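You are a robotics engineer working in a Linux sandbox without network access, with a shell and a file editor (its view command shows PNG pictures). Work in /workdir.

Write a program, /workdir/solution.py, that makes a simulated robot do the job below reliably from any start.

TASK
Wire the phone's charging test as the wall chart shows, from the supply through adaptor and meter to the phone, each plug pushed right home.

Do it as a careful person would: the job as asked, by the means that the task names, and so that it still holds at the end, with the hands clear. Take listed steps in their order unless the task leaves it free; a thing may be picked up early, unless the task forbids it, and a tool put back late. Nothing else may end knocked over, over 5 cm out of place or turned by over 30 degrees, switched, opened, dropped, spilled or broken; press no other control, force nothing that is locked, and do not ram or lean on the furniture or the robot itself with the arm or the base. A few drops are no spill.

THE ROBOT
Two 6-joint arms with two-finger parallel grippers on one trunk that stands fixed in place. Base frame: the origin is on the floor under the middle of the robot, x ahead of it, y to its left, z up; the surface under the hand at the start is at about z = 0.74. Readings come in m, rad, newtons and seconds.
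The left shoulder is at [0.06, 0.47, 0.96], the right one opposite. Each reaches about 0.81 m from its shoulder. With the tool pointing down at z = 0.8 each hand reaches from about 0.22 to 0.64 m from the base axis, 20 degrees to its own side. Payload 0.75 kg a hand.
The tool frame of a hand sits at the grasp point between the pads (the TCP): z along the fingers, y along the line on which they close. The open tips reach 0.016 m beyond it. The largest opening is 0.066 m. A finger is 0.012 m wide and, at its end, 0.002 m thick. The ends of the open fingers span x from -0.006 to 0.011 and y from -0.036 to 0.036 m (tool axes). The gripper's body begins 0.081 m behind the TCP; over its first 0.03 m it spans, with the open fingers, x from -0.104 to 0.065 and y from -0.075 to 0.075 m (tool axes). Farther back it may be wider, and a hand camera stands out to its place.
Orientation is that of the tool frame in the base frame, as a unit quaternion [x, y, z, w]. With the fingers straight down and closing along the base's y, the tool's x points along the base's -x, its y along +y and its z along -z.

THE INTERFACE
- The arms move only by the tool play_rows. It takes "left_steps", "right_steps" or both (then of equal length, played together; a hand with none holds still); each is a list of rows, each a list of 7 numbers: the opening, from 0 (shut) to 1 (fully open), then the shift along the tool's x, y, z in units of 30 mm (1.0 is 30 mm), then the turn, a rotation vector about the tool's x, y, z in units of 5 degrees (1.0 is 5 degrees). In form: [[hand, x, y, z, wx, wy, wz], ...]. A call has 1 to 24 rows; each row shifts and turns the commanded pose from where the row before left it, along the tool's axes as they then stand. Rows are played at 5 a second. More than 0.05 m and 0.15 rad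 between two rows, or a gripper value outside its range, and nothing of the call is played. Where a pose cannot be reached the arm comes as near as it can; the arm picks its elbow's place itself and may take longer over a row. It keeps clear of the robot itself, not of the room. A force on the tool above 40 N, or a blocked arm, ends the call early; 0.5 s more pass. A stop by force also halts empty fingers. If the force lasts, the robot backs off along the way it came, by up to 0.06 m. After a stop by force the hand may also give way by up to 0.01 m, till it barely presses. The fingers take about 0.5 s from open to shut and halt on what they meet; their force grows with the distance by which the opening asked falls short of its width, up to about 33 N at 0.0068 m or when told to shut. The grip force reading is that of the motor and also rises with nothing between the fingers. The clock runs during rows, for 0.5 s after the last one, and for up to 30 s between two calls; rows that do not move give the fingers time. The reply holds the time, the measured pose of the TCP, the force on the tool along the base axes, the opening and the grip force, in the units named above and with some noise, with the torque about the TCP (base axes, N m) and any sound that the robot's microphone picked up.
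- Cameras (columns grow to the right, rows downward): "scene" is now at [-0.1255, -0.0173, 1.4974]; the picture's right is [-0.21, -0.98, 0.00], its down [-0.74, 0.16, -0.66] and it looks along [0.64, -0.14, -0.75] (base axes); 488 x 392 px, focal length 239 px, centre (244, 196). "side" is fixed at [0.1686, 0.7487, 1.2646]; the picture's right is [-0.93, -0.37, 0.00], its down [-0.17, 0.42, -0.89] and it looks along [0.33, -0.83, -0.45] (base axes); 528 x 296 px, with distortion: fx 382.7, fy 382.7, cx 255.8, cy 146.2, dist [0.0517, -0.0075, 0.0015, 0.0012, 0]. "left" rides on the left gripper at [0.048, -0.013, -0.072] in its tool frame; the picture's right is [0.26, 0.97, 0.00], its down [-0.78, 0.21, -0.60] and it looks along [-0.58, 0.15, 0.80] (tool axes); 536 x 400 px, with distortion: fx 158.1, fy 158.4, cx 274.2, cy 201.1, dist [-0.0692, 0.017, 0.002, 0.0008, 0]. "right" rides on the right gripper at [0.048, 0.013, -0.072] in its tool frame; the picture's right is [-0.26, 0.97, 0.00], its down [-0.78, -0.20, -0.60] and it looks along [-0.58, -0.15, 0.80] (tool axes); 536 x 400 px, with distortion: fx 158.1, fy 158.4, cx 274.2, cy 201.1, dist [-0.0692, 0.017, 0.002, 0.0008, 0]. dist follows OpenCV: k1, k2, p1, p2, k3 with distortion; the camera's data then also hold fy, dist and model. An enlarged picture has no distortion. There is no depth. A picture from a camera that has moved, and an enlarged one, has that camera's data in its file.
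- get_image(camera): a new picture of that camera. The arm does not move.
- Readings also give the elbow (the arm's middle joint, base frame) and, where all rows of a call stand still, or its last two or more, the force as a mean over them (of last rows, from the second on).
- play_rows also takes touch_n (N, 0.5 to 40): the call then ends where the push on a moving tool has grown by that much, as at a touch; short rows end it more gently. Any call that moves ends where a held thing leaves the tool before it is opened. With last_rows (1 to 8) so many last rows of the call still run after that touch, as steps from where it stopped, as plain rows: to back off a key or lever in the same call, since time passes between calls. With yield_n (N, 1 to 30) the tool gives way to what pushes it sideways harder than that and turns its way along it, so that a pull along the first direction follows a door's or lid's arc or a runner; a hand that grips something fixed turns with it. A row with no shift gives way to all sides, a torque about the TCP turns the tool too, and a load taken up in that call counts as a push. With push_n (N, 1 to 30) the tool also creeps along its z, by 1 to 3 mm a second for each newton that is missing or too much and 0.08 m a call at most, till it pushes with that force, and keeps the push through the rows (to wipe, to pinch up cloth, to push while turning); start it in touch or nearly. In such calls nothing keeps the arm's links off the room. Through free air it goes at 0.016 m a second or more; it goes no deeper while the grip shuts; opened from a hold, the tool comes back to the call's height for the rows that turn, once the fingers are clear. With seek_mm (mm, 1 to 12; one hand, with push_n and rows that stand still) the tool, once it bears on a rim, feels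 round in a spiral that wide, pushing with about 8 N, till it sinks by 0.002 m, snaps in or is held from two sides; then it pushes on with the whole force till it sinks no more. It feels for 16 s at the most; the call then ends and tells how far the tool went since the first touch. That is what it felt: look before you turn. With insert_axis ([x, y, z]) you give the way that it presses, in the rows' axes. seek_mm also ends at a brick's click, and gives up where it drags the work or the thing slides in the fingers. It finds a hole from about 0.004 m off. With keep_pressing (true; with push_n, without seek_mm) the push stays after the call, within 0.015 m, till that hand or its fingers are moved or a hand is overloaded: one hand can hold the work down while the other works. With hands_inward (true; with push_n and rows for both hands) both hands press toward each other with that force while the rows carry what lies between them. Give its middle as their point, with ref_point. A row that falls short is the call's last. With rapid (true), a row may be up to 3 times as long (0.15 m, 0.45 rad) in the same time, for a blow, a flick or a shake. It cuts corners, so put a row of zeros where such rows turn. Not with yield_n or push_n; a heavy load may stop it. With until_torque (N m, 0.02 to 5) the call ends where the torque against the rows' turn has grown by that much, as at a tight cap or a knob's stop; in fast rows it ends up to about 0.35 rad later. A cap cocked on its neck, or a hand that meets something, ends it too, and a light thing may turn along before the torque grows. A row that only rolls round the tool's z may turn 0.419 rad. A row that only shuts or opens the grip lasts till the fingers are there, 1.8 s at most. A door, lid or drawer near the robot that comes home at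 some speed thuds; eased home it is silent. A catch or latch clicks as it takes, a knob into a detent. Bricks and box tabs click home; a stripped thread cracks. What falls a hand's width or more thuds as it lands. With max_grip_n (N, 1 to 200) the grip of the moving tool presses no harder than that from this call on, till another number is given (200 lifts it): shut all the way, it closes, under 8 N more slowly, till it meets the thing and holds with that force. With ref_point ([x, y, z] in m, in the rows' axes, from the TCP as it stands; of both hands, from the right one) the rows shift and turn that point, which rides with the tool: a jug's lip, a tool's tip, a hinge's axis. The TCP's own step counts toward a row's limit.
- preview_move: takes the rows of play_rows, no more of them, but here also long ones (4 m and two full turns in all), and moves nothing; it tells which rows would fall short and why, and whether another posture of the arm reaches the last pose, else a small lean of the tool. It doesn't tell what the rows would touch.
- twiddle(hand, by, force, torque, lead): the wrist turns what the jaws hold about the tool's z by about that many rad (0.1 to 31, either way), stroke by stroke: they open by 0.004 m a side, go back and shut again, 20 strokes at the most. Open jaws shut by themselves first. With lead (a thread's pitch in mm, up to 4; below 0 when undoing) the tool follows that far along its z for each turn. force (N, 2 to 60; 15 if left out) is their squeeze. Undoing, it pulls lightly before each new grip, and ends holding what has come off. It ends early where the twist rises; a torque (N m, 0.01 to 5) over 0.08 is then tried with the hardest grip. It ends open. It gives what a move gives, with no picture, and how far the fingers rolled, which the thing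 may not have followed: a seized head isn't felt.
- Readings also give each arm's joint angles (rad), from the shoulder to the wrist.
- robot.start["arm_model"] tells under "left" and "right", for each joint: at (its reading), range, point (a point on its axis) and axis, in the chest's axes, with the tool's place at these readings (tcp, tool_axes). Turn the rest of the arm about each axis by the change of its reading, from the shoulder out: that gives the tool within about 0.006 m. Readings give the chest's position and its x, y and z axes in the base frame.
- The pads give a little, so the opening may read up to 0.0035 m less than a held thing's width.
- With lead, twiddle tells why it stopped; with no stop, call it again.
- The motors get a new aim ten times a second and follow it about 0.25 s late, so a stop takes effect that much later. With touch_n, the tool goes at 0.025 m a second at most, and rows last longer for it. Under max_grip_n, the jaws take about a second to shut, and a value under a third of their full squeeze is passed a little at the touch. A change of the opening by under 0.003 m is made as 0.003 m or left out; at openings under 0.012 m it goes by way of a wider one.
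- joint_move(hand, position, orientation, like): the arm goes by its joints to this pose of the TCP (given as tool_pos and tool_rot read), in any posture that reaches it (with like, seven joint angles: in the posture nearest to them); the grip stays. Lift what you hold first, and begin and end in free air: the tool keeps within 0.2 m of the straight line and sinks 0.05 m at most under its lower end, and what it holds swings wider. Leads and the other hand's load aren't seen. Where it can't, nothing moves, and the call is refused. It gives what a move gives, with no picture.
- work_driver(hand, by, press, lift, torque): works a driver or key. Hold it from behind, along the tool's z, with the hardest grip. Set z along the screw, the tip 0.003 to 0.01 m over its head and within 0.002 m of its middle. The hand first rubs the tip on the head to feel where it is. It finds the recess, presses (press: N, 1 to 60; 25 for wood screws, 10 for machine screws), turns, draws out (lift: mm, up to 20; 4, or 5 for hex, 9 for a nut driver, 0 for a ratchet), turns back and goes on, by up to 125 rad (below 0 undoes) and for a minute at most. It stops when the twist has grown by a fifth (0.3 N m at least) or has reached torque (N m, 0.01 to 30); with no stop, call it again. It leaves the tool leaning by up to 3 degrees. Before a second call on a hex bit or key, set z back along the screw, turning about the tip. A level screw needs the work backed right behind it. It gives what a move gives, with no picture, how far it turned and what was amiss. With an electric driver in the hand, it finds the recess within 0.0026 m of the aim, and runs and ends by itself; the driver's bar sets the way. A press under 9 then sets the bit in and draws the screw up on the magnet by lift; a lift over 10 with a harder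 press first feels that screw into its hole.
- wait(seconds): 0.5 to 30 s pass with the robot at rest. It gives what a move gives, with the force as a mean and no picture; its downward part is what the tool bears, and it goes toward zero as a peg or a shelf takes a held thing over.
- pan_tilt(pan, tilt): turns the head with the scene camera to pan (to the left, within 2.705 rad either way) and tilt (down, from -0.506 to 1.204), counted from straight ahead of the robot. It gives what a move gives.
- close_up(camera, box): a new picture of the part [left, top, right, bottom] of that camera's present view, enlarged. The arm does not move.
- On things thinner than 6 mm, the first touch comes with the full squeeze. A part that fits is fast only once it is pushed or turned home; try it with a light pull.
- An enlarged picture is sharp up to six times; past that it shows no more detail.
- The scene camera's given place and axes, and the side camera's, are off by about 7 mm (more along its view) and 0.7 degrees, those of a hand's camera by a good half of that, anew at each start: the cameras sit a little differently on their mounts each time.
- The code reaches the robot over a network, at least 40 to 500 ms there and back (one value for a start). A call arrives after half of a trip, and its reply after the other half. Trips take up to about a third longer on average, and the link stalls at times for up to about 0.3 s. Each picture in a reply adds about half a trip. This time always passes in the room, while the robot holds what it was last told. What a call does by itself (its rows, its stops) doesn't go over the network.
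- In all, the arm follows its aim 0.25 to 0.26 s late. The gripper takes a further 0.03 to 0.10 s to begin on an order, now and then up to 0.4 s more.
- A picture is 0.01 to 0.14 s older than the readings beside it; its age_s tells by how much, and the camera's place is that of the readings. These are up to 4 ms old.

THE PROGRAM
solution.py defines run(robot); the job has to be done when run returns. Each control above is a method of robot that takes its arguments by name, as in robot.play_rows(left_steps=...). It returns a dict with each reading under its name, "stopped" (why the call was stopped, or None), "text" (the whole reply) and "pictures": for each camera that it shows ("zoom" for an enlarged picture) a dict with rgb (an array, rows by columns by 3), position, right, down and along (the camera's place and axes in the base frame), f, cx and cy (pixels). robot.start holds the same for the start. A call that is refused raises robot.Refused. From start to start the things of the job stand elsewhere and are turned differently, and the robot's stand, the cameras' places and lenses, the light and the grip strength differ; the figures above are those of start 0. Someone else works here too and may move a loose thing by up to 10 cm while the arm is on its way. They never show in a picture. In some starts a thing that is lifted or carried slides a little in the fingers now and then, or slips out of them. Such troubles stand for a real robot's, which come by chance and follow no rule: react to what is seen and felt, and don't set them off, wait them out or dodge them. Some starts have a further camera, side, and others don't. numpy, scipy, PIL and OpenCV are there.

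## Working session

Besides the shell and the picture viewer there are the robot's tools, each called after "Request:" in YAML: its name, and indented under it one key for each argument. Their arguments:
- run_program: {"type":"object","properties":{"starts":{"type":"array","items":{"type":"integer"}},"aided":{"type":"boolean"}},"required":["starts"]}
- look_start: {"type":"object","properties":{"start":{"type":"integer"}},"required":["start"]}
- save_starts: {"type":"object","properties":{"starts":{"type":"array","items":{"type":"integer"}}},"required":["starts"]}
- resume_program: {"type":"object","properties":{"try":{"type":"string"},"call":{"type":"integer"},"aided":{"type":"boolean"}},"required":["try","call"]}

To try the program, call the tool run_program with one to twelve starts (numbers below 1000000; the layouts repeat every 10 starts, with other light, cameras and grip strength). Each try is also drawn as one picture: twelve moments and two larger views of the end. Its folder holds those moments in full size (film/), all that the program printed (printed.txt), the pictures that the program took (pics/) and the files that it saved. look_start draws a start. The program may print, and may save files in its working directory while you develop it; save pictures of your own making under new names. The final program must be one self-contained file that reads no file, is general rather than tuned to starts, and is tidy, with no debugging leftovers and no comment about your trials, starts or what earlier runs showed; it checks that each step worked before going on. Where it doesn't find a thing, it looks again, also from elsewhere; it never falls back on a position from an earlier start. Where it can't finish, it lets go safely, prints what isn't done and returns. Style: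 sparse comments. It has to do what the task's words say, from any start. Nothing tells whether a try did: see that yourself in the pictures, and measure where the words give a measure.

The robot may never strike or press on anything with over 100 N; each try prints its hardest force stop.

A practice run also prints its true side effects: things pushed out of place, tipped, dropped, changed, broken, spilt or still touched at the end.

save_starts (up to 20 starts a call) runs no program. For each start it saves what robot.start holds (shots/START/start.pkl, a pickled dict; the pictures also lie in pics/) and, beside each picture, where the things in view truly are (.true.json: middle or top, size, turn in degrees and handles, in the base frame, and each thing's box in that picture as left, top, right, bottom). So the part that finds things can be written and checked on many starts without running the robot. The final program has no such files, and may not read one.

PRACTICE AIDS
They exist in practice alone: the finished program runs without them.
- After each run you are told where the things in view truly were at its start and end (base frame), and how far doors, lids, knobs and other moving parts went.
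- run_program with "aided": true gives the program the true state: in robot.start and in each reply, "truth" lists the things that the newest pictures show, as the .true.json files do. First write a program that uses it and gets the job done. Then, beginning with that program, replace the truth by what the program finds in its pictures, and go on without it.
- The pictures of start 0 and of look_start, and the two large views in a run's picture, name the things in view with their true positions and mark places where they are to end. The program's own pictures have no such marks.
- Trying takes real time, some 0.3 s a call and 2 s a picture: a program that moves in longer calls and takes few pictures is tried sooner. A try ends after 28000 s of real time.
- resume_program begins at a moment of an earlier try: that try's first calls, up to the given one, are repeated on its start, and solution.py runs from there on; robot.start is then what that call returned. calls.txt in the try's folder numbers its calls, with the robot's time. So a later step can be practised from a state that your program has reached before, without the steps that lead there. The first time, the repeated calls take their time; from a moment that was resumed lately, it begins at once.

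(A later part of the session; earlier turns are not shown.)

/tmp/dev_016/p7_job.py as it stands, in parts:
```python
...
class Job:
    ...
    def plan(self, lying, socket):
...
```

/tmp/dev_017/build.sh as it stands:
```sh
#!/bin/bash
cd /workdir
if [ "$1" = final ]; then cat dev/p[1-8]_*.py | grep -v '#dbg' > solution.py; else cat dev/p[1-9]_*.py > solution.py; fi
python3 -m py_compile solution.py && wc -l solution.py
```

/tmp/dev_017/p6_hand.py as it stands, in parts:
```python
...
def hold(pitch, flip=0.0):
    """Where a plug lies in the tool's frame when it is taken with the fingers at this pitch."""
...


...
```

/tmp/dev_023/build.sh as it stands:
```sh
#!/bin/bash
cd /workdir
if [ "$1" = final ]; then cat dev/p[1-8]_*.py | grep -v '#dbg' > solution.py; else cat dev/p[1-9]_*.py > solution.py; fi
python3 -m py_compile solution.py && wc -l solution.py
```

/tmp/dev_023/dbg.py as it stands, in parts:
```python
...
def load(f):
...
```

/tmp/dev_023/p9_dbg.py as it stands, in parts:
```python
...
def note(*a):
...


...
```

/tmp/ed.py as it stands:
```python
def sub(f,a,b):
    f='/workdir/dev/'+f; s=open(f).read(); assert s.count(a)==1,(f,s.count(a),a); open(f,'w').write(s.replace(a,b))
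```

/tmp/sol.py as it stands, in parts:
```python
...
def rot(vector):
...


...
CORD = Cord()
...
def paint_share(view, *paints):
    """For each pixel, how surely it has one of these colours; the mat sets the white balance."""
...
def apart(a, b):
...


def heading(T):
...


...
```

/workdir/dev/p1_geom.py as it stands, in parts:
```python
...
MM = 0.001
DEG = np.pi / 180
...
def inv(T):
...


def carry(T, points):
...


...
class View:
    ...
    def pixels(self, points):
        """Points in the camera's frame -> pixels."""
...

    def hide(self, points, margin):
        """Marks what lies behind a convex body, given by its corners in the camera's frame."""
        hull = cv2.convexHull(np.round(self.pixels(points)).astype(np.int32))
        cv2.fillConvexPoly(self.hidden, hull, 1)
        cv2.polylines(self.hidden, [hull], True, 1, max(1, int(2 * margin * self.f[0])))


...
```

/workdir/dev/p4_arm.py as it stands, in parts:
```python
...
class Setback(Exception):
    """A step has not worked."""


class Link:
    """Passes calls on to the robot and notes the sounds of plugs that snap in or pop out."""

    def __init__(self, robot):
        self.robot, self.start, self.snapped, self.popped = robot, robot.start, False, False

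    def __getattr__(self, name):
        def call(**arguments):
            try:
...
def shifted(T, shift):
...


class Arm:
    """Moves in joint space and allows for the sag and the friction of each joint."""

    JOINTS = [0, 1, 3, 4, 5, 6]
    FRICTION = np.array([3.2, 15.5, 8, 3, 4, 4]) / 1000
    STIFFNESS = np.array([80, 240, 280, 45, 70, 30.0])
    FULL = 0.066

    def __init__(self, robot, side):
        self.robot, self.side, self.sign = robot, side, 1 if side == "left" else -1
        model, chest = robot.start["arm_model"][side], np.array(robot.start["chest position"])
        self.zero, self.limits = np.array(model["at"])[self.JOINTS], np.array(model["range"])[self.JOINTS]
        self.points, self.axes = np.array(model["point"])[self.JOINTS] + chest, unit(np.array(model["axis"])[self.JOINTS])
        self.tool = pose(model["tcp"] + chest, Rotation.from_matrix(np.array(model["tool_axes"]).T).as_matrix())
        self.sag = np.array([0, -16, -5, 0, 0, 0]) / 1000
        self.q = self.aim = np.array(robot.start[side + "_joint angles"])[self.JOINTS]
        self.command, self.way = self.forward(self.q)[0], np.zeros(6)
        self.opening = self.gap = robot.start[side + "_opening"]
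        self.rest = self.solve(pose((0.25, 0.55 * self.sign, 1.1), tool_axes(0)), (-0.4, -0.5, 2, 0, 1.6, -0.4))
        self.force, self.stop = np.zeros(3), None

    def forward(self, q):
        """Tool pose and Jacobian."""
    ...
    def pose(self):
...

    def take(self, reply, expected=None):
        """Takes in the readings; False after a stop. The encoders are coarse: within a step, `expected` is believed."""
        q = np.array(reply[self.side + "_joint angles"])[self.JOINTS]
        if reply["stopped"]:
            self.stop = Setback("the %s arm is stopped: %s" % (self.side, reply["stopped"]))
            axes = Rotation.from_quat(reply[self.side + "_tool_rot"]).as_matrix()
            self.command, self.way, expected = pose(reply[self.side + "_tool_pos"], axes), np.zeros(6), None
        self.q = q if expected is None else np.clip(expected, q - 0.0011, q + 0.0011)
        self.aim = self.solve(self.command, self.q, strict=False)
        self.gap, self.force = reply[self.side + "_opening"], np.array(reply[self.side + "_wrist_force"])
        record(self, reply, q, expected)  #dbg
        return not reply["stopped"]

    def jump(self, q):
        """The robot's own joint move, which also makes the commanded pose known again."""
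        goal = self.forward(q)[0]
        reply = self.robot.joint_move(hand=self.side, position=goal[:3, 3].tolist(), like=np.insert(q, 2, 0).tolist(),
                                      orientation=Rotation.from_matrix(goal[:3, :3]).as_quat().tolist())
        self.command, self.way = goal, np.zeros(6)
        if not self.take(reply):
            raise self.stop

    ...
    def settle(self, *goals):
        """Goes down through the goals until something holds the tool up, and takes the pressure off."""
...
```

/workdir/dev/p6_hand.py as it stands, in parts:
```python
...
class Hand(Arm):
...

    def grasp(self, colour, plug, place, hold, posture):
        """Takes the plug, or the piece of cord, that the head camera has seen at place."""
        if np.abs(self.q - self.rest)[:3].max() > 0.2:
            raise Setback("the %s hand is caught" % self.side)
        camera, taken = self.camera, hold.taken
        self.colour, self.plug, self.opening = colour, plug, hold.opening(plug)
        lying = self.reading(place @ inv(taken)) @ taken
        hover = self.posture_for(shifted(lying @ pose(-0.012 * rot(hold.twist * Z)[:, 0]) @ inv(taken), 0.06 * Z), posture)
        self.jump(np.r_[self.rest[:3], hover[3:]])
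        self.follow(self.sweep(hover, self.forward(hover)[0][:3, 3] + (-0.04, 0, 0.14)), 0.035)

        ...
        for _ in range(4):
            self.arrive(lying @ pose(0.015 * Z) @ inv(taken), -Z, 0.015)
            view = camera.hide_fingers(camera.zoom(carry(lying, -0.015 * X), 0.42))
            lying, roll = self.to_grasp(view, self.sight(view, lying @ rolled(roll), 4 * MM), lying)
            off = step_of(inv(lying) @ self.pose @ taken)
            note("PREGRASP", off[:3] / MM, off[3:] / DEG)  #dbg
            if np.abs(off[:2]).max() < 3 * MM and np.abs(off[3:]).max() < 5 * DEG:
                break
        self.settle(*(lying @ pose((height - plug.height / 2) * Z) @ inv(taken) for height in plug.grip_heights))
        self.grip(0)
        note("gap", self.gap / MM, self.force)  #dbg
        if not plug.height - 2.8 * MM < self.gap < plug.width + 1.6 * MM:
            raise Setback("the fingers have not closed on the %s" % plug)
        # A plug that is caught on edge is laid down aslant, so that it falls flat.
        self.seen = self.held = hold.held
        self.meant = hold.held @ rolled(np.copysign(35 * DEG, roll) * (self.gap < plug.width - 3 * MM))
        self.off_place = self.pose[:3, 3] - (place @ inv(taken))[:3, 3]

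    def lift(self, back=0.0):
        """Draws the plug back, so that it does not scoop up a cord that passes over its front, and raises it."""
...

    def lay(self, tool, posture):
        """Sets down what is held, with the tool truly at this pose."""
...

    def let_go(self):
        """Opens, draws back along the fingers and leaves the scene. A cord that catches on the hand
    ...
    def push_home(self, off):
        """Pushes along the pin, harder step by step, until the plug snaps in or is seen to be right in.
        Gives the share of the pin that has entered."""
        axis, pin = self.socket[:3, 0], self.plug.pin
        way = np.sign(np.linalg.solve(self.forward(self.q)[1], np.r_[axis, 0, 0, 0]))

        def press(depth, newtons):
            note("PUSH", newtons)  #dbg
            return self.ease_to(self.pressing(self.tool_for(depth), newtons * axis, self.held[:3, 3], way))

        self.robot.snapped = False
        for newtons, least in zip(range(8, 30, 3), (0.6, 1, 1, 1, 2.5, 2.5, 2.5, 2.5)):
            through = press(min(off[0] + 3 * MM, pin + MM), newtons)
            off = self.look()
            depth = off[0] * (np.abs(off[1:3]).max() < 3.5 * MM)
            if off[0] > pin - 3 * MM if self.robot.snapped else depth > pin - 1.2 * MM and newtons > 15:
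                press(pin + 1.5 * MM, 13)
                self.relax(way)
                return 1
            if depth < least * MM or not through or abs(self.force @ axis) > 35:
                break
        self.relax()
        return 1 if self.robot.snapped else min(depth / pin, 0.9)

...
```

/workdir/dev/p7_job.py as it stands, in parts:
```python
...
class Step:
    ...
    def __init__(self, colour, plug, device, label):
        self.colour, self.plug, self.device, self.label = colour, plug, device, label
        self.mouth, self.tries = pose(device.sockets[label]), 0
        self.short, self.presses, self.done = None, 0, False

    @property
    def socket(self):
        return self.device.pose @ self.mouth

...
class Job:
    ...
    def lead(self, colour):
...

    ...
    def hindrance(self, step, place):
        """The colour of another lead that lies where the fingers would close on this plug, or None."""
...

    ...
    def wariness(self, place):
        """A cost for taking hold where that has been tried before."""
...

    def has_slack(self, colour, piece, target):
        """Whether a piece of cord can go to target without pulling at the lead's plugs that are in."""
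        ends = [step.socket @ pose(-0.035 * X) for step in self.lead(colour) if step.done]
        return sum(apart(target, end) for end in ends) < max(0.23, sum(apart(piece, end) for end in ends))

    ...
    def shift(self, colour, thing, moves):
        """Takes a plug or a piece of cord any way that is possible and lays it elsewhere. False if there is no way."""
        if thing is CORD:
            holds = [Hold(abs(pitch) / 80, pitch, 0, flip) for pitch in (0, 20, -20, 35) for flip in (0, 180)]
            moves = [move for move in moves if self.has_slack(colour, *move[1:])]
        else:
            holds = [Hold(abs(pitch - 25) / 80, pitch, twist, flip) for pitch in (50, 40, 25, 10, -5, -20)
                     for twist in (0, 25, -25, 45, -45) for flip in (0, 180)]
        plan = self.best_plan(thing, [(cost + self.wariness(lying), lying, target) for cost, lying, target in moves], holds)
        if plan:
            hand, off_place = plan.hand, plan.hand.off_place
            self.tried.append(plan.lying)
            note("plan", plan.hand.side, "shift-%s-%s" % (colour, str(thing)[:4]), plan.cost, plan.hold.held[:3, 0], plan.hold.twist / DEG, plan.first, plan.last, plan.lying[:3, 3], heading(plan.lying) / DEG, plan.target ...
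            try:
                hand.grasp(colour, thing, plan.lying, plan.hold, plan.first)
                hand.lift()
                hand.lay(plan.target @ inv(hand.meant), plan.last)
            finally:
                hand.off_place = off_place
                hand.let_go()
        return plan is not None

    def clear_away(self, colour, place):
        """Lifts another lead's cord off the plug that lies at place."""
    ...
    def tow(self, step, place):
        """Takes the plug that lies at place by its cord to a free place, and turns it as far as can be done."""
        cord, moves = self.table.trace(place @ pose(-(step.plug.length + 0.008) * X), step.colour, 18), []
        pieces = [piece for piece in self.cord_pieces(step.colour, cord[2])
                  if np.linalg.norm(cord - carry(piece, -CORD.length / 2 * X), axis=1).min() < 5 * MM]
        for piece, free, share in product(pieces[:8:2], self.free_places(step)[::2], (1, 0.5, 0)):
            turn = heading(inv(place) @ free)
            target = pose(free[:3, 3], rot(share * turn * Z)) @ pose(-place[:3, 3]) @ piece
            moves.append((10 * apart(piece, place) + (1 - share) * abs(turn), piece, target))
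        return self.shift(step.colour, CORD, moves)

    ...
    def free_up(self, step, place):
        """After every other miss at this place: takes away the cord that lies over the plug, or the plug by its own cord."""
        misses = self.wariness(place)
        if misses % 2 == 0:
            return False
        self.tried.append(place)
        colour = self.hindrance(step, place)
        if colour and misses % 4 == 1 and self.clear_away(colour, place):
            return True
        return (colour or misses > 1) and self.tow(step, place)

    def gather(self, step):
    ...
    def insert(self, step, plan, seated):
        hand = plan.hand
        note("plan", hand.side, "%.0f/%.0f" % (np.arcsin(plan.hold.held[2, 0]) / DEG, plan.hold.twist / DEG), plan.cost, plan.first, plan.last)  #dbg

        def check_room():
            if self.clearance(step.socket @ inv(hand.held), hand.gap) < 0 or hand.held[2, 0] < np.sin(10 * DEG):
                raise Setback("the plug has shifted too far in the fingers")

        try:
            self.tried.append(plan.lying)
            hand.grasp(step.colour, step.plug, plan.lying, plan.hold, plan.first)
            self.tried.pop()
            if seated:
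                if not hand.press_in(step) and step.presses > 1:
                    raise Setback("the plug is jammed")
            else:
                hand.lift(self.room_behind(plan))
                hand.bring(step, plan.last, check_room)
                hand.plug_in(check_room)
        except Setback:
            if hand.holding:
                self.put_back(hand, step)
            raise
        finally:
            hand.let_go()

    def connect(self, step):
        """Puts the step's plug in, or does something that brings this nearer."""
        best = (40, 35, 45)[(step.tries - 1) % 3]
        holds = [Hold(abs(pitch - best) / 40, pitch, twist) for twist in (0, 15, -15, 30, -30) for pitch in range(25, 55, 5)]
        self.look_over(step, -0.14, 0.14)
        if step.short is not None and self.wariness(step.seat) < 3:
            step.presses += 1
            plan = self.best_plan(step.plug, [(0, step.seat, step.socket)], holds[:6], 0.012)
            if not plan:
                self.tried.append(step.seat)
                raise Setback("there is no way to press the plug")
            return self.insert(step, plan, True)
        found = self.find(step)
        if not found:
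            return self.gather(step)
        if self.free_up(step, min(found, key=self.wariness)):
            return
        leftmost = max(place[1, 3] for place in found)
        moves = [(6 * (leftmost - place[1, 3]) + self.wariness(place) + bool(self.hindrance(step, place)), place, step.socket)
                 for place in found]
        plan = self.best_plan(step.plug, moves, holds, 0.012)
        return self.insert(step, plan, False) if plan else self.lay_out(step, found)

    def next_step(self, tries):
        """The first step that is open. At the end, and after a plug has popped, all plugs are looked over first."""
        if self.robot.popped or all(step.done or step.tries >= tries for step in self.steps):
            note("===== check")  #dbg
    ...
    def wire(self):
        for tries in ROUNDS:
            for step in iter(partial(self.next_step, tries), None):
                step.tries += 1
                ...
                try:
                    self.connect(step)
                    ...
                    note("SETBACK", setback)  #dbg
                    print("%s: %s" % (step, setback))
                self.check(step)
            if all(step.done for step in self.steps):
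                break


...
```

```bash
cd /workdir; cat > /tmp/a.py <<'E'
import pickle,numpy as np,sys,glob
np.set_printoptions(precision=1,suppress=True,linewidth=200)
for run in sorted(glob.glob('runs/02[3-9]*')):
    try: M=pickle.load(open(run+'/moves.pkl','rb'))
    except Exception: continue
    for i,m in enumerate(M):
        if m['stopped'] and not M[i-1]['stopped']:
            print(run[5:], m['stopped'][:90])
            for k in M[i-2:i+5]:
                print('  ',k['n'],k['side'][0],'S' if k['stopped'] else ' ','aim-q',(k['aim']-k['q'])*1000,'sag',k['sag']*1000,'dpos',(k['tool_pos']-m['tool_pos'])*1000,k['wrist_force'])
E
python3 /tmp/a.py | cut -c1-190 | tail -64; python3 - <<'E'
import pickle,numpy as np
R=pickle.load(open('/tmp/pushes.pkl','rb'))
l=[np.abs(v[0][1:]).max() for r in R if r['home'] for n,v in r['seq'][1:] if v[0][0]>3.5]
print(len(l),np.percentile(l,[50,90,99,100]))
l=[np.abs(v[0][1:]).max() for r in R if r['home'] for n,v in r['seq'][1:] if v[0][0]<=3.5]
print(len(l),np.percentile(l,[50,90,99,100]))
l=[np.linalg.norm(v[2]) for r in R if r['home'] for n,v in r['seq'][1:-1]]
print(len(l),np.percentile(l,[50,90,99,100]))
E
```

```text
028_start29 stopped in row 6 (left hand): the held thing left the tool; the commanded pose is now the 
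   30 l   aim-q [ -0.4 -19.9  -1.7  -3.9   0.   -2. ] sag [  0.9 -21.   -0.6   5.   -0.9  -7.9] dpos [ 19.1  10.2 -89.4] [ 0.7 -1.5  0.3]
   31 l   aim-q [ -0.1 -20.   -0.4   5.6  -1.5  -7.8] sag [  0.9 -21.   -0.6   5.   -0.9  -7.9] dpos [-19.1  -3.6 -52.7] [ 3.4 -4.5 -9.2]
   33 l S aim-q [ 2.7 -0.9 -0.7  6.1  0.7 -4.8] sag [-2.2 -5.6 -7.3  3.7 -4.4 -4.9] dpos [0. 0. 0.] [ 0.4 -2.5 -0.8]
   34 l   aim-q [  4.9 -14.2   4.   13.3   2.6  -8.3] sag [-2.2 -5.6 -7.3  3.7 -4.4 -4.9] dpos [-21.7  -4.6   4.8] [ 5.6 -3.5 -4.8]
   35 l   aim-q [-2.2  4.9 -9.3 -3.1  1.1  6.5] sag [  0.6   0.2  -5.1   9.2   5.5 -11.2] dpos [ 62.3 -29.2 -62.9] [-3.8  2.8  6.2]
   36 l   aim-q [ -0.2   8.7  -6.5 -12.4 -15.   17.8] sag [ 0.6 -9.5 -2.4  1.   5.5  1.4] dpos [ 63.2 -30.6 -79.7] [-3.6  2.6  6.2]
   37 l   aim-q [ 5.5  7.6 -6.4 -4.4 -3.4  9.7] sag [ 1.9 -7.9  0.4 -8.3 -9.9 12.7] dpos [ 64.5 -31.4 -83. ] [-2.1  2.1  5.4]
028_start29 stopped in row 9 (right hand): the held thing left the tool; the commanded pose is now the
   286 r   aim-q [  0.7 -20.2  -6.6  -4.5   3.9   1.7] sag [ -0.4 -19.9  -9.5  -3.6   0.9  -0.2] dpos [  -6.9   23.5 -102.2] [ 0.9  2.1 -0.5]
   287 r   aim-q [  1.6 -42.3   2.    0.8   0.2  -7.6] sag [ -0.4 -19.9  -9.5  -3.6   0.9  -0.2] dpos [-12.8  22.2 -80.8] [ 8.5 16.1 -7.8]
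   289 r S aim-q [ 0.3 -0.  -0.8 -1.3  1.3  0.6] sag [ -0.5 -25.7  -7.1  -3.3  -2.7  -2.5] dpos [0. 0. 0.] [-0.5 -1.1 -0.7]
   290 r   aim-q [  2.3 -21.    6.5   0.   -2.5   3. ] sag [ -0.5 -25.7  -7.1  -3.3  -2.7  -2.5] dpos [-16.5   4.1  13.4] [ 7.2 12.7 -3.5]
   291 r   aim-q [ 0.8 10.8  8.9 -0.2 -3.6 -1.5] sag [-0.5 -6.6 -2.6  1.9  0.4 -2.1] dpos [-30.7 -92.7 -70.6] [1.2 3.  2.9]
   292 r   aim-q [ 3.6 14.5 -8.1 -2.8  2.7 -1. ] sag [ 2.9 -5.8 -0.2  1.9  0.4 -4.4] dpos [-33.1 -89.8 -90.3] [-3.3 -4.9  4.4]
   293 r   aim-q [-1.2 13.5 -5.4  1.7  3.7 -1. ] sag [ 1.5 -2.1 -0.2  1.3  5.6 -4.4] dpos [-30.9 -92.9 -96. ] [-3.3 -4.5  4.9]
029_start33 stopped in row 9 (left hand): the arm was blocked; the commanded pose is now the measured 
   248 l   aim-q [  0.9 -34.9   3.7  -5.6  -4.2   3.1] sag [  0.1 -18.8 -13.8  -3.9   6.3   0. ] dpos [-24.1  69.5   9.7] [ 5.8 -7.  -6.3]
   249 l   aim-q [ 84.9  -4.3 -27.   12.6   1.5  -6. ] sag [ -1.2 -18.8  -5.4  -7.5  -7.1   6. ] dpos [-7.5 -3.3 10.4] [-2.2 19.5  2.9]
   250 l S aim-q [-1.4 -0.3 -1.2  1.   0.8 -1.6] sag [ 80.  -18.8 -17.9  14.5  -3.6  -8.9] dpos [0. 0. 0.] [ 1.   2.2 -0.3]
   251 l   aim-q [-4.4 -0.3 -1.2 -6.   0.8  2.4] sag [ 80.  -18.8 -17.9  14.5  -3.6  -8.9] dpos [-2.7 -1.9 -0.1] [ 2.3 -1.7 -0.4]
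   252 l   aim-q [ 64.2 -26.6  10.   15.7  -8.9  10.6] sag [ 80.  -18.8 -17.9  14.5  -3.6  -8.9] dpos [-23.1 -12.4  35.6] [16.7 -7.3 -8.1]
   253 l   aim-q [ 25.3  13.9 -21.4 -60.3  14.1  51.6] sag [ 62.1 -12.2   0.9  13.8 -11.8   5.5] dpos [-63.1 502.3 356. ] [-3.7  1.1 -5.6]
   254 l   aim-q [ 21.8   5.2 -23.2 -61.3  11.1  50.6] sag [ 62.1 -12.2   0.9  13.8 -11.8   5.5] dpos [-54.  613.4 392.8] [-4.6 -1.9 -5.6]
029_start41 stopped in row 3 (right hand): the force on the tool passed its limit at 40 N (the reading
   167 r   aim-q [-84.2 -14.5 -24.9 -38.  -11.7  -5.8] sag [ -0.3 -22.1 -10.9  -2.2  -1.4  -7.4] dpos [-0.1 -1.2  0.2] [-21.8 -10.5   5.1]
   169 r   aim-q [-100.   -16.8  -30.5  -41.7   -8.2   -6.3] sag [ -0.3 -22.1 -10.9  -2.2  -1.4  -7.4] dpos [-0.1 -1.   0.1] [-31.3 -20.3   4.4]
   171 r S aim-q [-0.7  0.9 -3.   3.   1.9 -3.4] sag [ -0.3 -22.1 -10.9  -2.2  -1.4  -7.4] dpos [0. 0. 0.] [-0.1 -0.1 -1. ]
   173 r   aim-q [ -0.3 -22.1 -10.9  -2.2   3.6   0.6] sag [ -0.3 -22.1 -10.9  -2.2  -1.4  -7.4] dpos [-0.2  0.8  0.5] [ 1.2  3.5 -7.2]
   174 r   aim-q [-36.6   8.5 -17.2 -11.3  -2.7  -9. ] sag [ -0.3 -22.1 -10.9  -2.2  -1.4  -7.4] dpos [-0.4  1.2 12.8] [-16.1 -15.7   3.4]
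   176 r   aim-q [-35.8  11.6 -23.5  -9.2   6.2  -4.1] sag [ -0.3 -22.1 -10.9  -2.2  -1.4  -7.4] dpos [-0.3 -0.9  6.7] [-13.3 -13.4   2.7]
   178 r   aim-q [-36.6   8.2 -18.4 -12.2   2.4 -11.2] sag [ -0.3 -22.1 -10.9  -2.2  -1.4  -7.4] dpos [ 0.  -2.   3.9] [-16.9 -13.9   4.8]
029_start41 stopped in row 4 (right hand): the force on the tool passed its limit at 40 N (the reading
   192 r   aim-q [-107.7  -15.2  -18.7  -58.2    2.     3.7] sag [ -0.3 -22.1 -10.9  -2.2  -1.4  -7.4] dpos [ 3.2  2.6 -1.5] [-17.3   1.5  -6.5]
   194 r   aim-q [ -0.3 -23.1 -12.9   6.8  -0.4  -9.4] sag [ -0.3 -22.1 -10.9  -2.2  -1.4  -7.4] dpos [ 3.9  2.5 -1.7] [ 2.8  5.8 -8.4]
   195 r S aim-q [ 0.6 -0.1  0.7  0.4  0.2 -0.6] sag [ -0.3 -22.1 -10.9  -2.2  -1.4  -7.4] dpos [0. 0. 0.] [ -8.8 -12.6   2.6]
   196 r S aim-q [ 0.3 -1.   0.3  0.7  0.1  0.8] sag [ -0.3 -22.1 -10.9  -2.2  -1.4  -7.4] dpos [-0.9 -0.3  0.1] [-1.2 -5.7 -2.3]
   197 r   aim-q [ 0.3 -1.   0.3 -1.3  0.1  2.8] sag [ -0.3 -22.1 -10.9  -2.2  -1.4  -7.4] dpos [-0.9 -0.4  0.1] [-1.4 -2.5  1.2]
   198 r   aim-q [ -0.3 -28.5  19.9  -8.5  -7.6  15.2] sag [ -0.3 -22.1 -10.9  -2.2  -1.4  -7.4] dpos [-20.2   3.7  34.6] [ 8.5 13.1 -6.8]
   199 r   aim-q [  1.   -1.6  -7.2 -13.5  -2.6   0.2] sag [ -2.4 -14.1  10.8 -10.4 -10.5  10.1] dpos [-140.  -515.2  377.7] [-0.7  1.7 -4.5]
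029_start42 stopped in row 2 (right hand): the force on the tool passed its limit at 40 N (the reading
   291 r   aim-q [-50.1 -31.4  -1.7 -28.8 -14.8   6.1] sag [ -1.4 -25.   -6.   -2.8  -3.5   2.6] dpos [-3.8 -1.1 -4.8] [ 2.7 12.8  0.3]
   293 r   aim-q [-80.3  -5.  -40.7 -11.   -5.4 -15.1] sag [ -1.4 -25.   -6.   -2.8  -3.5   2.6] dpos [ 1.   0.6 -0.4] [-30.1 -17.1   1.1]
   295 r S aim-q [-0.7 -1.4  1.7 -0.9 -1.4 -0.9] sag [ -1.4 -25.   -6.   -2.8  -3.5   2.6] dpos [0. 0. 0.] [-17.5 -18.9  -2.7]
   297 r   aim-q [ -1.4 -21.  -12.9  -2.8   3.5   2.7] sag [ -1.4 -25.   -6.   -2.8  -3.5   2.6] dpos [ 0.   0.1 -0.3] [-8.7 -8.8 -9.5]
   298 r   aim-q [ -1.4 -19.   -5.9  -3.8   3.5   2.7] sag [ -1.4 -25.   -6.   -2.8  -3.5   2.6] dpos [0.5 1.9 2.4] [ 9.4 10.2 -4.6]
   299 r   aim-q [  1.4 -13.6 -25.8  -0.4  20.1  -6.9] sag [ -1.4 -25.   -6.   -2.8  -3.5   2.6] dpos [ 2.5  5.2 45.8] [ 4.1  5.9 -5.5]
   300 r   aim-q [ 47.2   6.4 -42.9 -47.4  27.1  38.1] sag [ -1.4   0.8 -16.7  -2.8  15.   -1.8] dpos [-207.3 -531.1  309.2] [-0.4 -0.4 -5. ]
029_start43 stopped in row 10 (left hand): the arm was blocked; the commanded pose is now the measured
   193 l   aim-q [ 26.3 -32.4   3.4  -4.1   0.3  13.1] sag [  1.1 -21.2  -5.   -4.9   0.   -0.4] dpos [-50.   85.5  28.9] [ 10.4 -10.3  -7.7]
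   194 l   aim-q [ 81.  -10.8 -24.    6.3 -15.5   9.9] sag [ 22.  -18.   -5.   -2.2  -2.6   8. ] dpos [-11.8  -2.3  11.6] [-1.8 23.7  2.9]
   195 l S aim-q [ 1.1  1.3 -2.5  0.3  2.2 -2.1] sag [ 76.7 -25.2 -14.9   2.2 -18.4   7. ] dpos [0. 0. 0.] [ 0.4  3.3 -0.4]
   196 l   aim-q [-6.9  1.3 -2.5  0.3  4.2  0.9] sag [ 76.7 -25.2 -14.9   2.2 -18.4   7. ] dpos [-3.5 -3.2 -0.2] [ 2.6 -3.2 -0.4]
   197 l   aim-q [ 71.1 -31.4  -2.7   9.   -2.5   9.7] sag [ 76.7 -25.2 -14.9   2.2 -18.4   7. ] dpos [-20.2 -12.4  34.1] [15.1 -8.5 -8.8]
   198 l S aim-q [ 0.3  0.8 -1.5  0.3 -0.3 -0.5] sag [ 69.  -17.  -11.8   4.9  -7.6  12.6] dpos [-43.1  -3.7  48.9] [-2.7  5.4 -1. ]
   199 l   aim-q [21.3  0.8  9.5 -1.7 -3.3  2.5] sag [ 69.  -17.  -11.8   4.9  -7.6  12.6] dpos [-32.2   1.8  52. ] [-3.8  9.7 -0.3]
029_start43 stopped in row 4 (left hand): the force on the tool passed its limit at 40 N (the readings
   196 l   aim-q [-6.9  1.3 -2.5  0.3  4.2  0.9] sag [ 76.7 -25.2 -14.9   2.2 -18.4   7. ] dpos [ 39.6   0.5 -49.1] [ 2.6 -3.2 -0.4]
   197 l   aim-q [ 71.1 -31.4  -2.7   9.   -2.5   9.7] sag [ 76.7 -25.2 -14.9   2.2 -18.4   7. ] dpos [ 22.9  -8.7 -14.8] [15.1 -8.5 -8.8]
   198 l S aim-q [ 0.3  0.8 -1.5  0.3 -0.3 -0.5] sag [ 69.  -17.  -11.8   4.9  -7.6  12.6] dpos [0. 0. 0.] [-2.7  5.4 -1. ]
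   199 l   aim-q [21.3  0.8  9.5 -1.7 -3.3  2.5] sag [ 69.  -17.  -11.8   4.9  -7.6  12.6] dpos [10.9  5.5  3.1] [-3.8  9.7 -0.3]
   200 l   aim-q [ 22.9  10.8  17.9   6.1 -10.3   0.2] sag [ 69.  -17.  -11.8   4.9  -7.6  12.6] dpos [-39.6 -18.6 -27.8] [ 0.1 -1.2  2.8]
   201 l   aim-q [ 26.4 -13.5  10.6   7.    7.3   3.7] sag [20.8 -5.8  8.8  8.  -7.4 -2.7] dpos [-81.3   3.7 -38.6] [  4.9 -12.4  -7. ]
   202 l   aim-q [ 73.5  20.1 -28.  -50.   51.3  31.7] sag [22.1  0.9  3.7  8.9  2.2 -1.4] dpos [-93.3 527.8 291.9] [-3.2  0.  -4.5]
418 [0.4   0.7   1.183 2.5  ]
58 [1.    1.37  1.513 1.57 ]
330 [19.55996877 26.98484712 30.95643554 35.71750271]
```

```bash
cd /workdir; python3 - <<'E'
import pickle,numpy as np
np.set_printoptions(precision=1,suppress=True,linewidth=200)
for run,a,b in (('029_start41',198,216),('029_start43',202,226),('029_start41',136,150)):
    M=pickle.load(open('runs/%s/moves.pkl'%run,'rb')); C={int(l.split()[0]):l.split()[1:4] for l in open('runs/%s/calls.txt'%run) if l.split()[0].isdigit()}
    for k in M:
        if a<=k['n']<=b: print(k['n'],C.get(k['n'])[1:3],k['side'][0],'aim-q',(k['aim']-k['q'])*1000,'sag',k['sag']*1000)
    print()
E
```

```text
198 ['s', 'play_rows'] r aim-q [ -0.3 -28.5  19.9  -8.5  -7.6  15.2] sag [ -0.3 -22.1 -10.9  -2.2  -1.4  -7.4]
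199 ['s', 'play_rows'] r aim-q [  1.   -1.6  -7.2 -13.5  -2.6   0.2] sag [ -2.4 -14.1  10.8 -10.4 -10.5  10.1]
200 ['s', 'play_rows'] r aim-q [ 21.5   4.  -14.  -36.5  20.4  12.2] sag [ -2.4 -14.1  10.8 -10.4 -10.5  10.1]
204 ['s', 'joint_move'] r aim-q [  2.1  -0.4 -11.8  -0.4   3.6  -3.7] sag [ 23.6 -12.6  -4.9 -38.4  15.3   9.3]
205 ['s', 'play_rows'] r aim-q [ 2.  -9.7 -9.7 -7.7 -2.9  6.4] sag [ 23.6 -12.6  -4.9 -38.4  15.3   9.3]
206 ['s', 'play_rows'] r aim-q [  0.6  -6.1 -17.3  -3.7   2.9   1.5] sag [ 23.6 -12.6  -4.9 -38.4  15.3   9.3]
208 ['s', 'play_rows'] r aim-q [ -3.3  -7.1 -13.8 -10.7   1.    4.2] sag [  4.9 -20.5  -8.2  -4.8   4.    2.6]
209 ['s', 'play_rows'] r aim-q [  3.9  -9.  -13.2  -6.9  -5.9  -1. ] sag [  1.  -21.5  -6.9  -6.6  -1.9   1.3]
211 ['s', 'play_rows'] r aim-q [  3.1  -8.2 -14.4  -4.8  -6.7   5.4] sag [  1.  -23.4  -6.3  -5.   -1.9  -3.9]
213 ['s', 'play_rows'] r aim-q [ -5.8 -12.2   2.2  -7.1  -8.5   5.2] sag [  1.  -23.4  -6.3  -2.9  -1.9   0.3]
214 ['s', 'play_rows'] r aim-q [ -0.1 -26.5  -3.8  -6.   -3.    1.2] sag [  1.  -23.4  -6.3  -2.9  -1.9   0.3]
215 ['s', 'play_rows'] r aim-q [ -0.1 -24.5  -3.8  -8.    0.    5.2] sag [  1.  -23.4  -6.3  -2.9  -1.9   0.3]

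202 ['s', 'play_rows'] l aim-q [ 73.5  20.1 -28.  -50.   51.3  31.7] sag [22.1  0.9  3.7  8.9  2.2 -1.4]
203 ['s', 'play_rows'] l aim-q [ 50.3   3.7 -31.9 -47.   37.3  12.7] sag [22.1  0.9  3.7  8.9  2.2 -1.4]
207 ['s', 'joint_move'] l aim-q [  0.3 -12.7 -16.6   5.2 -15.  -11.5] sag [ 52.4 -10.7 -22.8 -42.9  32.2   7.6]
208 ['s', 'play_rows'] l aim-q [ -2.2  -2.7 -11.9  -4.   -9.3   0.8] sag [ 52.4 -10.7 -22.8 -42.9  32.2   7.6]
209 ['s', 'play_rows'] l aim-q [ -3.7  -4.3 -21.4   4.2   2.2  -8.9] sag [ 52.4 -10.7 -22.8 -42.9  32.2   7.6]
211 ['s', 'play_rows'] l aim-q [ -1.2  -3.6 -23.7   1.9  13.   -7.8] sag [  0.6 -18.7 -14.5   3.1   7.3  -3.8]
212 ['s', 'play_rows'] l aim-q [ -2.9 -10.8 -14.   -5.4  -3.6   3.5] sag [  0.9 -18.7 -14.6   0.    7.9  -3.8]
214 ['s', 'play_rows'] l aim-q [ -1.5  -4.9 -13.9  -9.1  -1.7   5.5] sag [  0.9 -25.2  -7.1  -1.3   1.5  -1.6]
215 ['s', 'play_rows'] l aim-q [  1.7 -24.1  -6.    2.6   4.3  -5.5] sag [  0.9 -25.2  -7.1  -1.3   1.5  -1.6]
216 ['s', 'play_rows'] l aim-q [  1.7 -24.1  -6.   -6.4   2.3  -0.5] sag [  0.9 -25.2  -7.1  -1.3   1.5  -1.6]
217 ['s', 'play_rows'] l aim-q [  5.5 -36.    1.  -12.3   3.6  12.5] sag [  0.9 -25.2  -7.1  -1.3   1.5  -1.6]
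219 ['s', 'play_rows'] l aim-q [ -2.9  -4.2 -20.4  -1.    3.2   6.2] sag [  1.2 -21.6  -7.1  -8.2   0.7   7.4]
221 ['s', 'play_rows'] l aim-q [ -4.  -10.8 -14.7  -1.3  -4.8  -3.3] sag [  1.2 -20.8 -11.3  -5.1   0.3   3.3]
222 ['s', 'play_rows'] l aim-q [ -2.6  -9.4 -16.1  -0.7   0.4  -6.1] sag [  0.3 -25.2  -7.8   0.6   0.3  -6.2]
224 ['s', 'play_rows'] l aim-q [ -4.4  -7.7 -20.2   3.6   6.4  -8.8] sag [  0.3 -25.2  -7.8  -2.6  -2.5  -3.2]
226 ['s', 'play_rows'] l aim-q [ -3.5 -10.  -16.4  -1.3   5.3  -2.4] sag [  0.3 -25.2  -7.8  -2.6  -2.5  -3.2]

136 ['s', 'play_rows'] l aim-q [  4.5  -0.3 -18.7 -12.3   0.4  10. ] sag [ -1.5 -20.1  -8.8 -12.2   0.4  13.9]
140 ['s', 'joint_move'] r aim-q [ -0.9  -5.4  -6.8 -10.6  -8.6   4.6] sag [  0. -16.  -5.   0.   0.   0.]
141 ['s', 'play_rows'] r aim-q [ -0.3  -7.3 -13.5  -4.8  -5.1  -1.2] sag [  0. -16.  -5.   0.   0.   0.]
142 ['s', 'play_rows'] r aim-q [ -2.8  -7.5 -14.4  -1.6   0.4  -2.4] sag [  0. -16.  -5.   0.   0.   0.]
144 ['s', 'play_rows'] r aim-q [  6.2  -9.  -11.9 -11.7  -6.    5.8] sag [  0.  -21.9  -5.3   0.3  -0.   -1.3]
145 ['s', 'play_rows'] r aim-q [  3.4  -5.3 -15.3  -7.9  -5.2   5.4] sag [  1.9 -23.4  -5.   -7.6  -0.9   0.7]
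147 ['s', 'play_rows'] r aim-q [  1.4  -2.2 -20.3   3.2   5.8  -9.2] sag [  1.3 -21.9  -6.2  -6.   -0.9   0.7]
148 ['s', 'play_rows'] r aim-q [  0.2 -22.8  -2.3  -9.9  -1.8   4.6] sag [  1.3 -21.9  -6.2  -6.   -0.9   0.7]
149 ['s', 'play_rows'] r aim-q [  0.2 -20.8  -4.3  -7.9  -1.8   1.6] sag [  1.3 -21.9  -6.2  -6.   -0.9   0.7]
150 ['s', 'play_rows'] r aim-q [  3.1 -40.7   2.3  -6.4  -1.6   6.3] sag [  1.3 -21.9  -6.2  -6.   -0.9   0.7]
```

```bash
cd /workdir; cp -r dev /tmp/dev_029; cat > /tmp/e1.py <<'E'
exec(open('/tmp/ed.py').read())
sub('p4_arm.py','''    """A step has not worked."""

''','''    """A step has not worked."""


class Crossed(Setback):
    """Another lead's cord lies where the fingers would close."""

    def __init__(self, colour):
        super().__init__("the %s cord is in the way" % colour)
        self.colour = colour

''')
sub('p4_arm.py','''    FRICTION = np.array([3.2, 15.5, 8, 3, 4, 4]) / 1000
''','''    SAG = np.array([0, -16, -5, 0, 0, 0]) / 1000
    FRICTION = np.array([3.2, 15.5, 8, 3, 4, 4]) / 1000
''')
sub('p4_arm.py','''        self.sag = np.array([0, -16, -5, 0, 0, 0]) / 1000
''','')
sub('p4_arm.py','self.command, self.way = self.forward(self.q)[0], np.zeros(6)','self.command, self.way, self.sag = self.forward(self.q)[0], np.zeros(6), self.SAG')
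sub('p4_arm.py','''            self.command, self.way, expected = pose(reply[self.side + "_tool_pos"], axes), np.zeros(6), None
''','''            self.command, expected = pose(reply[self.side + "_tool_pos"], axes), None
            # From a stop until the next joint move, the robot makes up for the sag by itself.
            self.way, self.sag = np.zeros((2, 6))
''')
sub('p4_arm.py','self.command, self.way = goal, np.zeros(6)','self.command, self.way, self.sag = goal, np.zeros(6), self.SAG')
sub('p6_hand.py','''        self.robot.snapped = False
        for newtons''','''        self.robot.snapped, deepest = False, 0
        for newtons''')
sub('p6_hand.py','''            depth = off[0] * (np.abs(off[1:3]).max() < 3.5 * MM)
''','''            depth = off[0] * (np.abs(off[1:3]).max() < (1.8 if off[0] < 3.5 * MM else 3.5) * MM)
            deepest = max(deepest, depth)
''')
sub('p6_hand.py','abs(self.force @ axis) > 35:','np.linalg.norm(self.force) > 33:')
sub('p6_hand.py','min(depth / pin, 0.9)','min(deepest / pin, 0.9)')
sub('p1_geom.py','''    def hide(self, points, margin):
        """Marks what lies behind a convex body, given by its corners in the camera's frame."""
        hull = cv2.convexHull(np.round(self.pixels(points)).astype(np.int32))
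        cv2.fillConvexPoly(self.hidden, hull, 1)
        cv2.polylines(self.hidden, [hull], True, 1, max(1, int(2 * margin * self.f[0])))
''','''    def covered_by(self, points, margin=0.0):
        """The pixels of a convex body, given by its corners in the camera's frame."""
        hull = cv2.convexHull(np.round(self.pixels(points)).astype(np.int32))
        mask = cv2.fillConvexPoly(np.zeros_like(self.hidden), hull, 1)
        return cv2.polylines(mask, [hull], True, 1, max(1, int(2 * margin * self.f[0])))

    def hide(self, points, margin):
        self.hidden |= self.covered_by(points, margin)
''')
sub('p6_hand.py','''    def grasp(self, colour, plug, place, hold, posture):
        """Takes the plug, or the piece of cord, that the head camera has seen at place."""
''','''    def check_clear(self, view, lying, colours):
        """Makes sure that the fingers, coming down on what lies there, enclose nothing of these colours."""
        tips = list(product((-3 * MM, 11 * MM), (-self.gap / 2 - MM, self.gap / 2 + MM), (8 * MM, 17 * MM)))
        corners = carry(inv(view.pose) @ shifted(self.pose, -0.016 * Z), tips)
        zone = view.covered_by(corners) > view.covered_by(carry(inv(view.pose) @ lying, self.plug.body.corners))
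        for colour in colours:
            painted = cv2.erode(np.uint8(paint_share(view, colour) > 0.7), np.ones((5, 5), np.uint8))
            note("clear", colour, painted[zone].sum() * (corners[:, 2].mean() / view.f[0] / MM) ** 2)  #dbg
            if painted[zone].sum() * (corners[:, 2].mean() / view.f[0] / MM) ** 2 > 3:
                raise Crossed(colour)

    def grasp(self, colour, plug, place, hold, posture, shunned):
        """Takes the plug, or the piece of cord, that the head camera has seen at place, and no cord of a shunned colour."""
''')
sub('p6_hand.py','''                break
        self.settle(*(lying @ pose((height''','''                break
        self.check_clear(view, lying, shunned)
        self.settle(*(lying @ pose((height''')
sub('p7_job.py','self.short, self.presses, self.done = None, 0, False\n\n    @property\n    def socket','self.short, self.presses, self.done = None, 0, False\n        self.crossed_by = None\n\n    @property\n    def socket')
sub('p7_job.py','''    def has_slack(self''','''    def shunned(self, colour, thing, place):
        """The colours of the leads that are not to get between the fingers when they take this thing."""
        others = {step.colour for step in self.steps if step.done or thing is CORD} - {colour}
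        return sorted(others) if self.wariness(place) < 4 else []

    def has_slack(self''')
sub('p7_job.py','''        if plan:
            hand, off_place = plan.hand, plan.hand.off_place
            self.tried.append(plan.lying)
            note("plan", plan.hand.side, "shift-%s-%s" % (colour, str(thing)[:4]), plan.cost, plan.hold.held[:3, 0], plan.hold.twist / DEG, plan.first, plan.last, plan.lying[:3, 3], heading(plan.lying) / DEG, plan.target[:3, 3], heading(plan.target) / DEG)  #dbg
            try:
                hand.grasp(colour, thing, plan.lying, plan.hold, plan.first)
                hand.lift()
                hand.lay(plan.target @ inv(hand.meant), plan.last)
            finally:
                hand.off_place = off_place
                hand.let_go()
        return plan is not None
''','''        if not plan:
            return False
        hand, off_place = plan.hand, plan.hand.off_place
        self.tried.append(plan.lying)
        note("plan", plan.hand.side, "shift-%s-%s" % (colour, str(thing)[:4]), plan.cost, plan.hold.held[:3, 0], plan.hold.twist / DEG, plan.first, plan.last, plan.lying[:3, 3], heading(plan.lying) / DEG, plan.target[:3, 3], heading(plan.target) / DEG)  #dbg
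        try:
            hand.grasp(colour, thing, plan.lying, plan.hold, plan.first, self.shunned(colour, thing, plan.lying))
            hand.lift()
            hand.lay(plan.target @ inv(hand.meant), plan.last)
            return True
        except Crossed:
            if thing is not CORD:
                raise
        finally:
            hand.off_place = off_place
            hand.let_go()
        return self.shift(colour, thing, [move for move in moves if apart(move[1], plan.lying) > 0.02])
''')
sub('p7_job.py','step.colour, 18), []','step.colour, 26), []')
sub('p7_job.py','product(pieces[:8:2],','product(pieces[:14:2],')
sub('p7_job.py','''            moves.append((10 * apart(piece, place) + (1 - share) * abs(turn), piece, target))
''','''            target = shifted(target, 0.3 * (target[:3, 3] - free[:3, 3]) * (1, 1, 0))
            moves.append((10 * apart(piece, place) + (1 - share) * abs(turn), piece, target))
''')
sub('p7_job.py','''        colour = self.hindrance(step, place)
        if colour and misses % 4 == 1 and self.clear_away(colour, place):
            return True
        return (colour or misses > 1) and self.tow(step, place)
''','''        colour, step.crossed_by = step.crossed_by or self.hindrance(step, place), None
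        if not colour:
            return misses > 1 and self.tow(step, place)
        ways = [partial(self.clear_away, colour, place), partial(self.tow, step, place)]
        if (misses % 4 == 1) == any(other.done for other in self.lead(colour)):
            ways.reverse()
        return any(way() for way in ways)
''')
sub('p7_job.py','''            hand.grasp(step.colour, step.plug, plan.lying, plan.hold, plan.first)
''','''            shunned = [] if seated else self.shunned(step.colour, step.plug, plan.lying)
            hand.grasp(step.colour, step.plug, plan.lying, plan.hold, plan.first, shunned)
''')
sub('p7_job.py','''                    print("%s: %s" % (step, setback))
''','''                    print("%s: %s" % (step, setback))
                    step.crossed_by = setback.colour if isinstance(setback, Crossed) else None
''')
E
python3 /tmp/e1.py && dev/build.sh; cat dev/sum.py
```

```text
1799 solution.py
import sys,re,glob
for d in sys.argv[1:]:
    print('##',d)
    cur=None
    for l in list(open(d+'/log.txt'))+['[0] ===== end']:
        n=re.match(r'\[(\d+)\]',l); 
        if not n: continue
        n=int(n.group(1)); t=l.split(' ',1)[1].strip()
        if t.startswith('====='):
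            if cur: print(' ',cur['h'],'|',re.sub(r'(?<=[.gl]) (?=[.gl])|(?<=[0-9l]) \.','',' '.join(cur['e'])))
            cur=dict(h='%3d %s'%(n,t[6:]),e=[])
        elif cur is None: continue
        elif t.startswith('plan'): cur['e'].append(t.split()[1][0].upper()+t.split()[2]+'(%s)'%t.split()[3][:3])
        elif ' seated' in t: cur['e'].append('s%s/%s'%(t.split()[2][1:5],re.search(r'\[(\S+)',t).group(1)))
        elif t.startswith('PREGRASP'): cur['e'].append('g')
        elif t.startswith('OFF'): cur['e'].append('.')
        elif t.startswith('TAP True'): cur['e'].append('l')
        elif t.startswith('PUSH'): cur['e'].append('p'+t.split()[1])
        elif t.startswith('TEXT'): cur['e'].append('SNAP' if 'snap' in t else '<%d %s>'%(n,t[6:60]))
        elif t.startswith(('SETBACK','NOTE')): cur['e'].append('[%d %s]'%(n,t))
        if cur: cur['e']=[x for x in cur['e']]
```

```bash
cd /workdir; python3 - <<'E'
exec(open('/tmp/ed.py').read())
sub('p7_job.py','''            target = pose(free[:3, 3], rot(share * turn * Z)) @ pose(-place[:3, 3]) @ piece
            target = shifted(target, 0.3 * (target[:3, 3] - free[:3, 3]) * (1, 1, 0))
''','''            beyond = 0.3 * (piece - place)[:3, 3] * (1, 1, 0)
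            target = pose(free[:3, 3] + beyond, rot(share * turn * Z)) @ pose(-place[:3, 3]) @ piece
''')
E
dev/build.sh
```

```text
1799 solution.py
```

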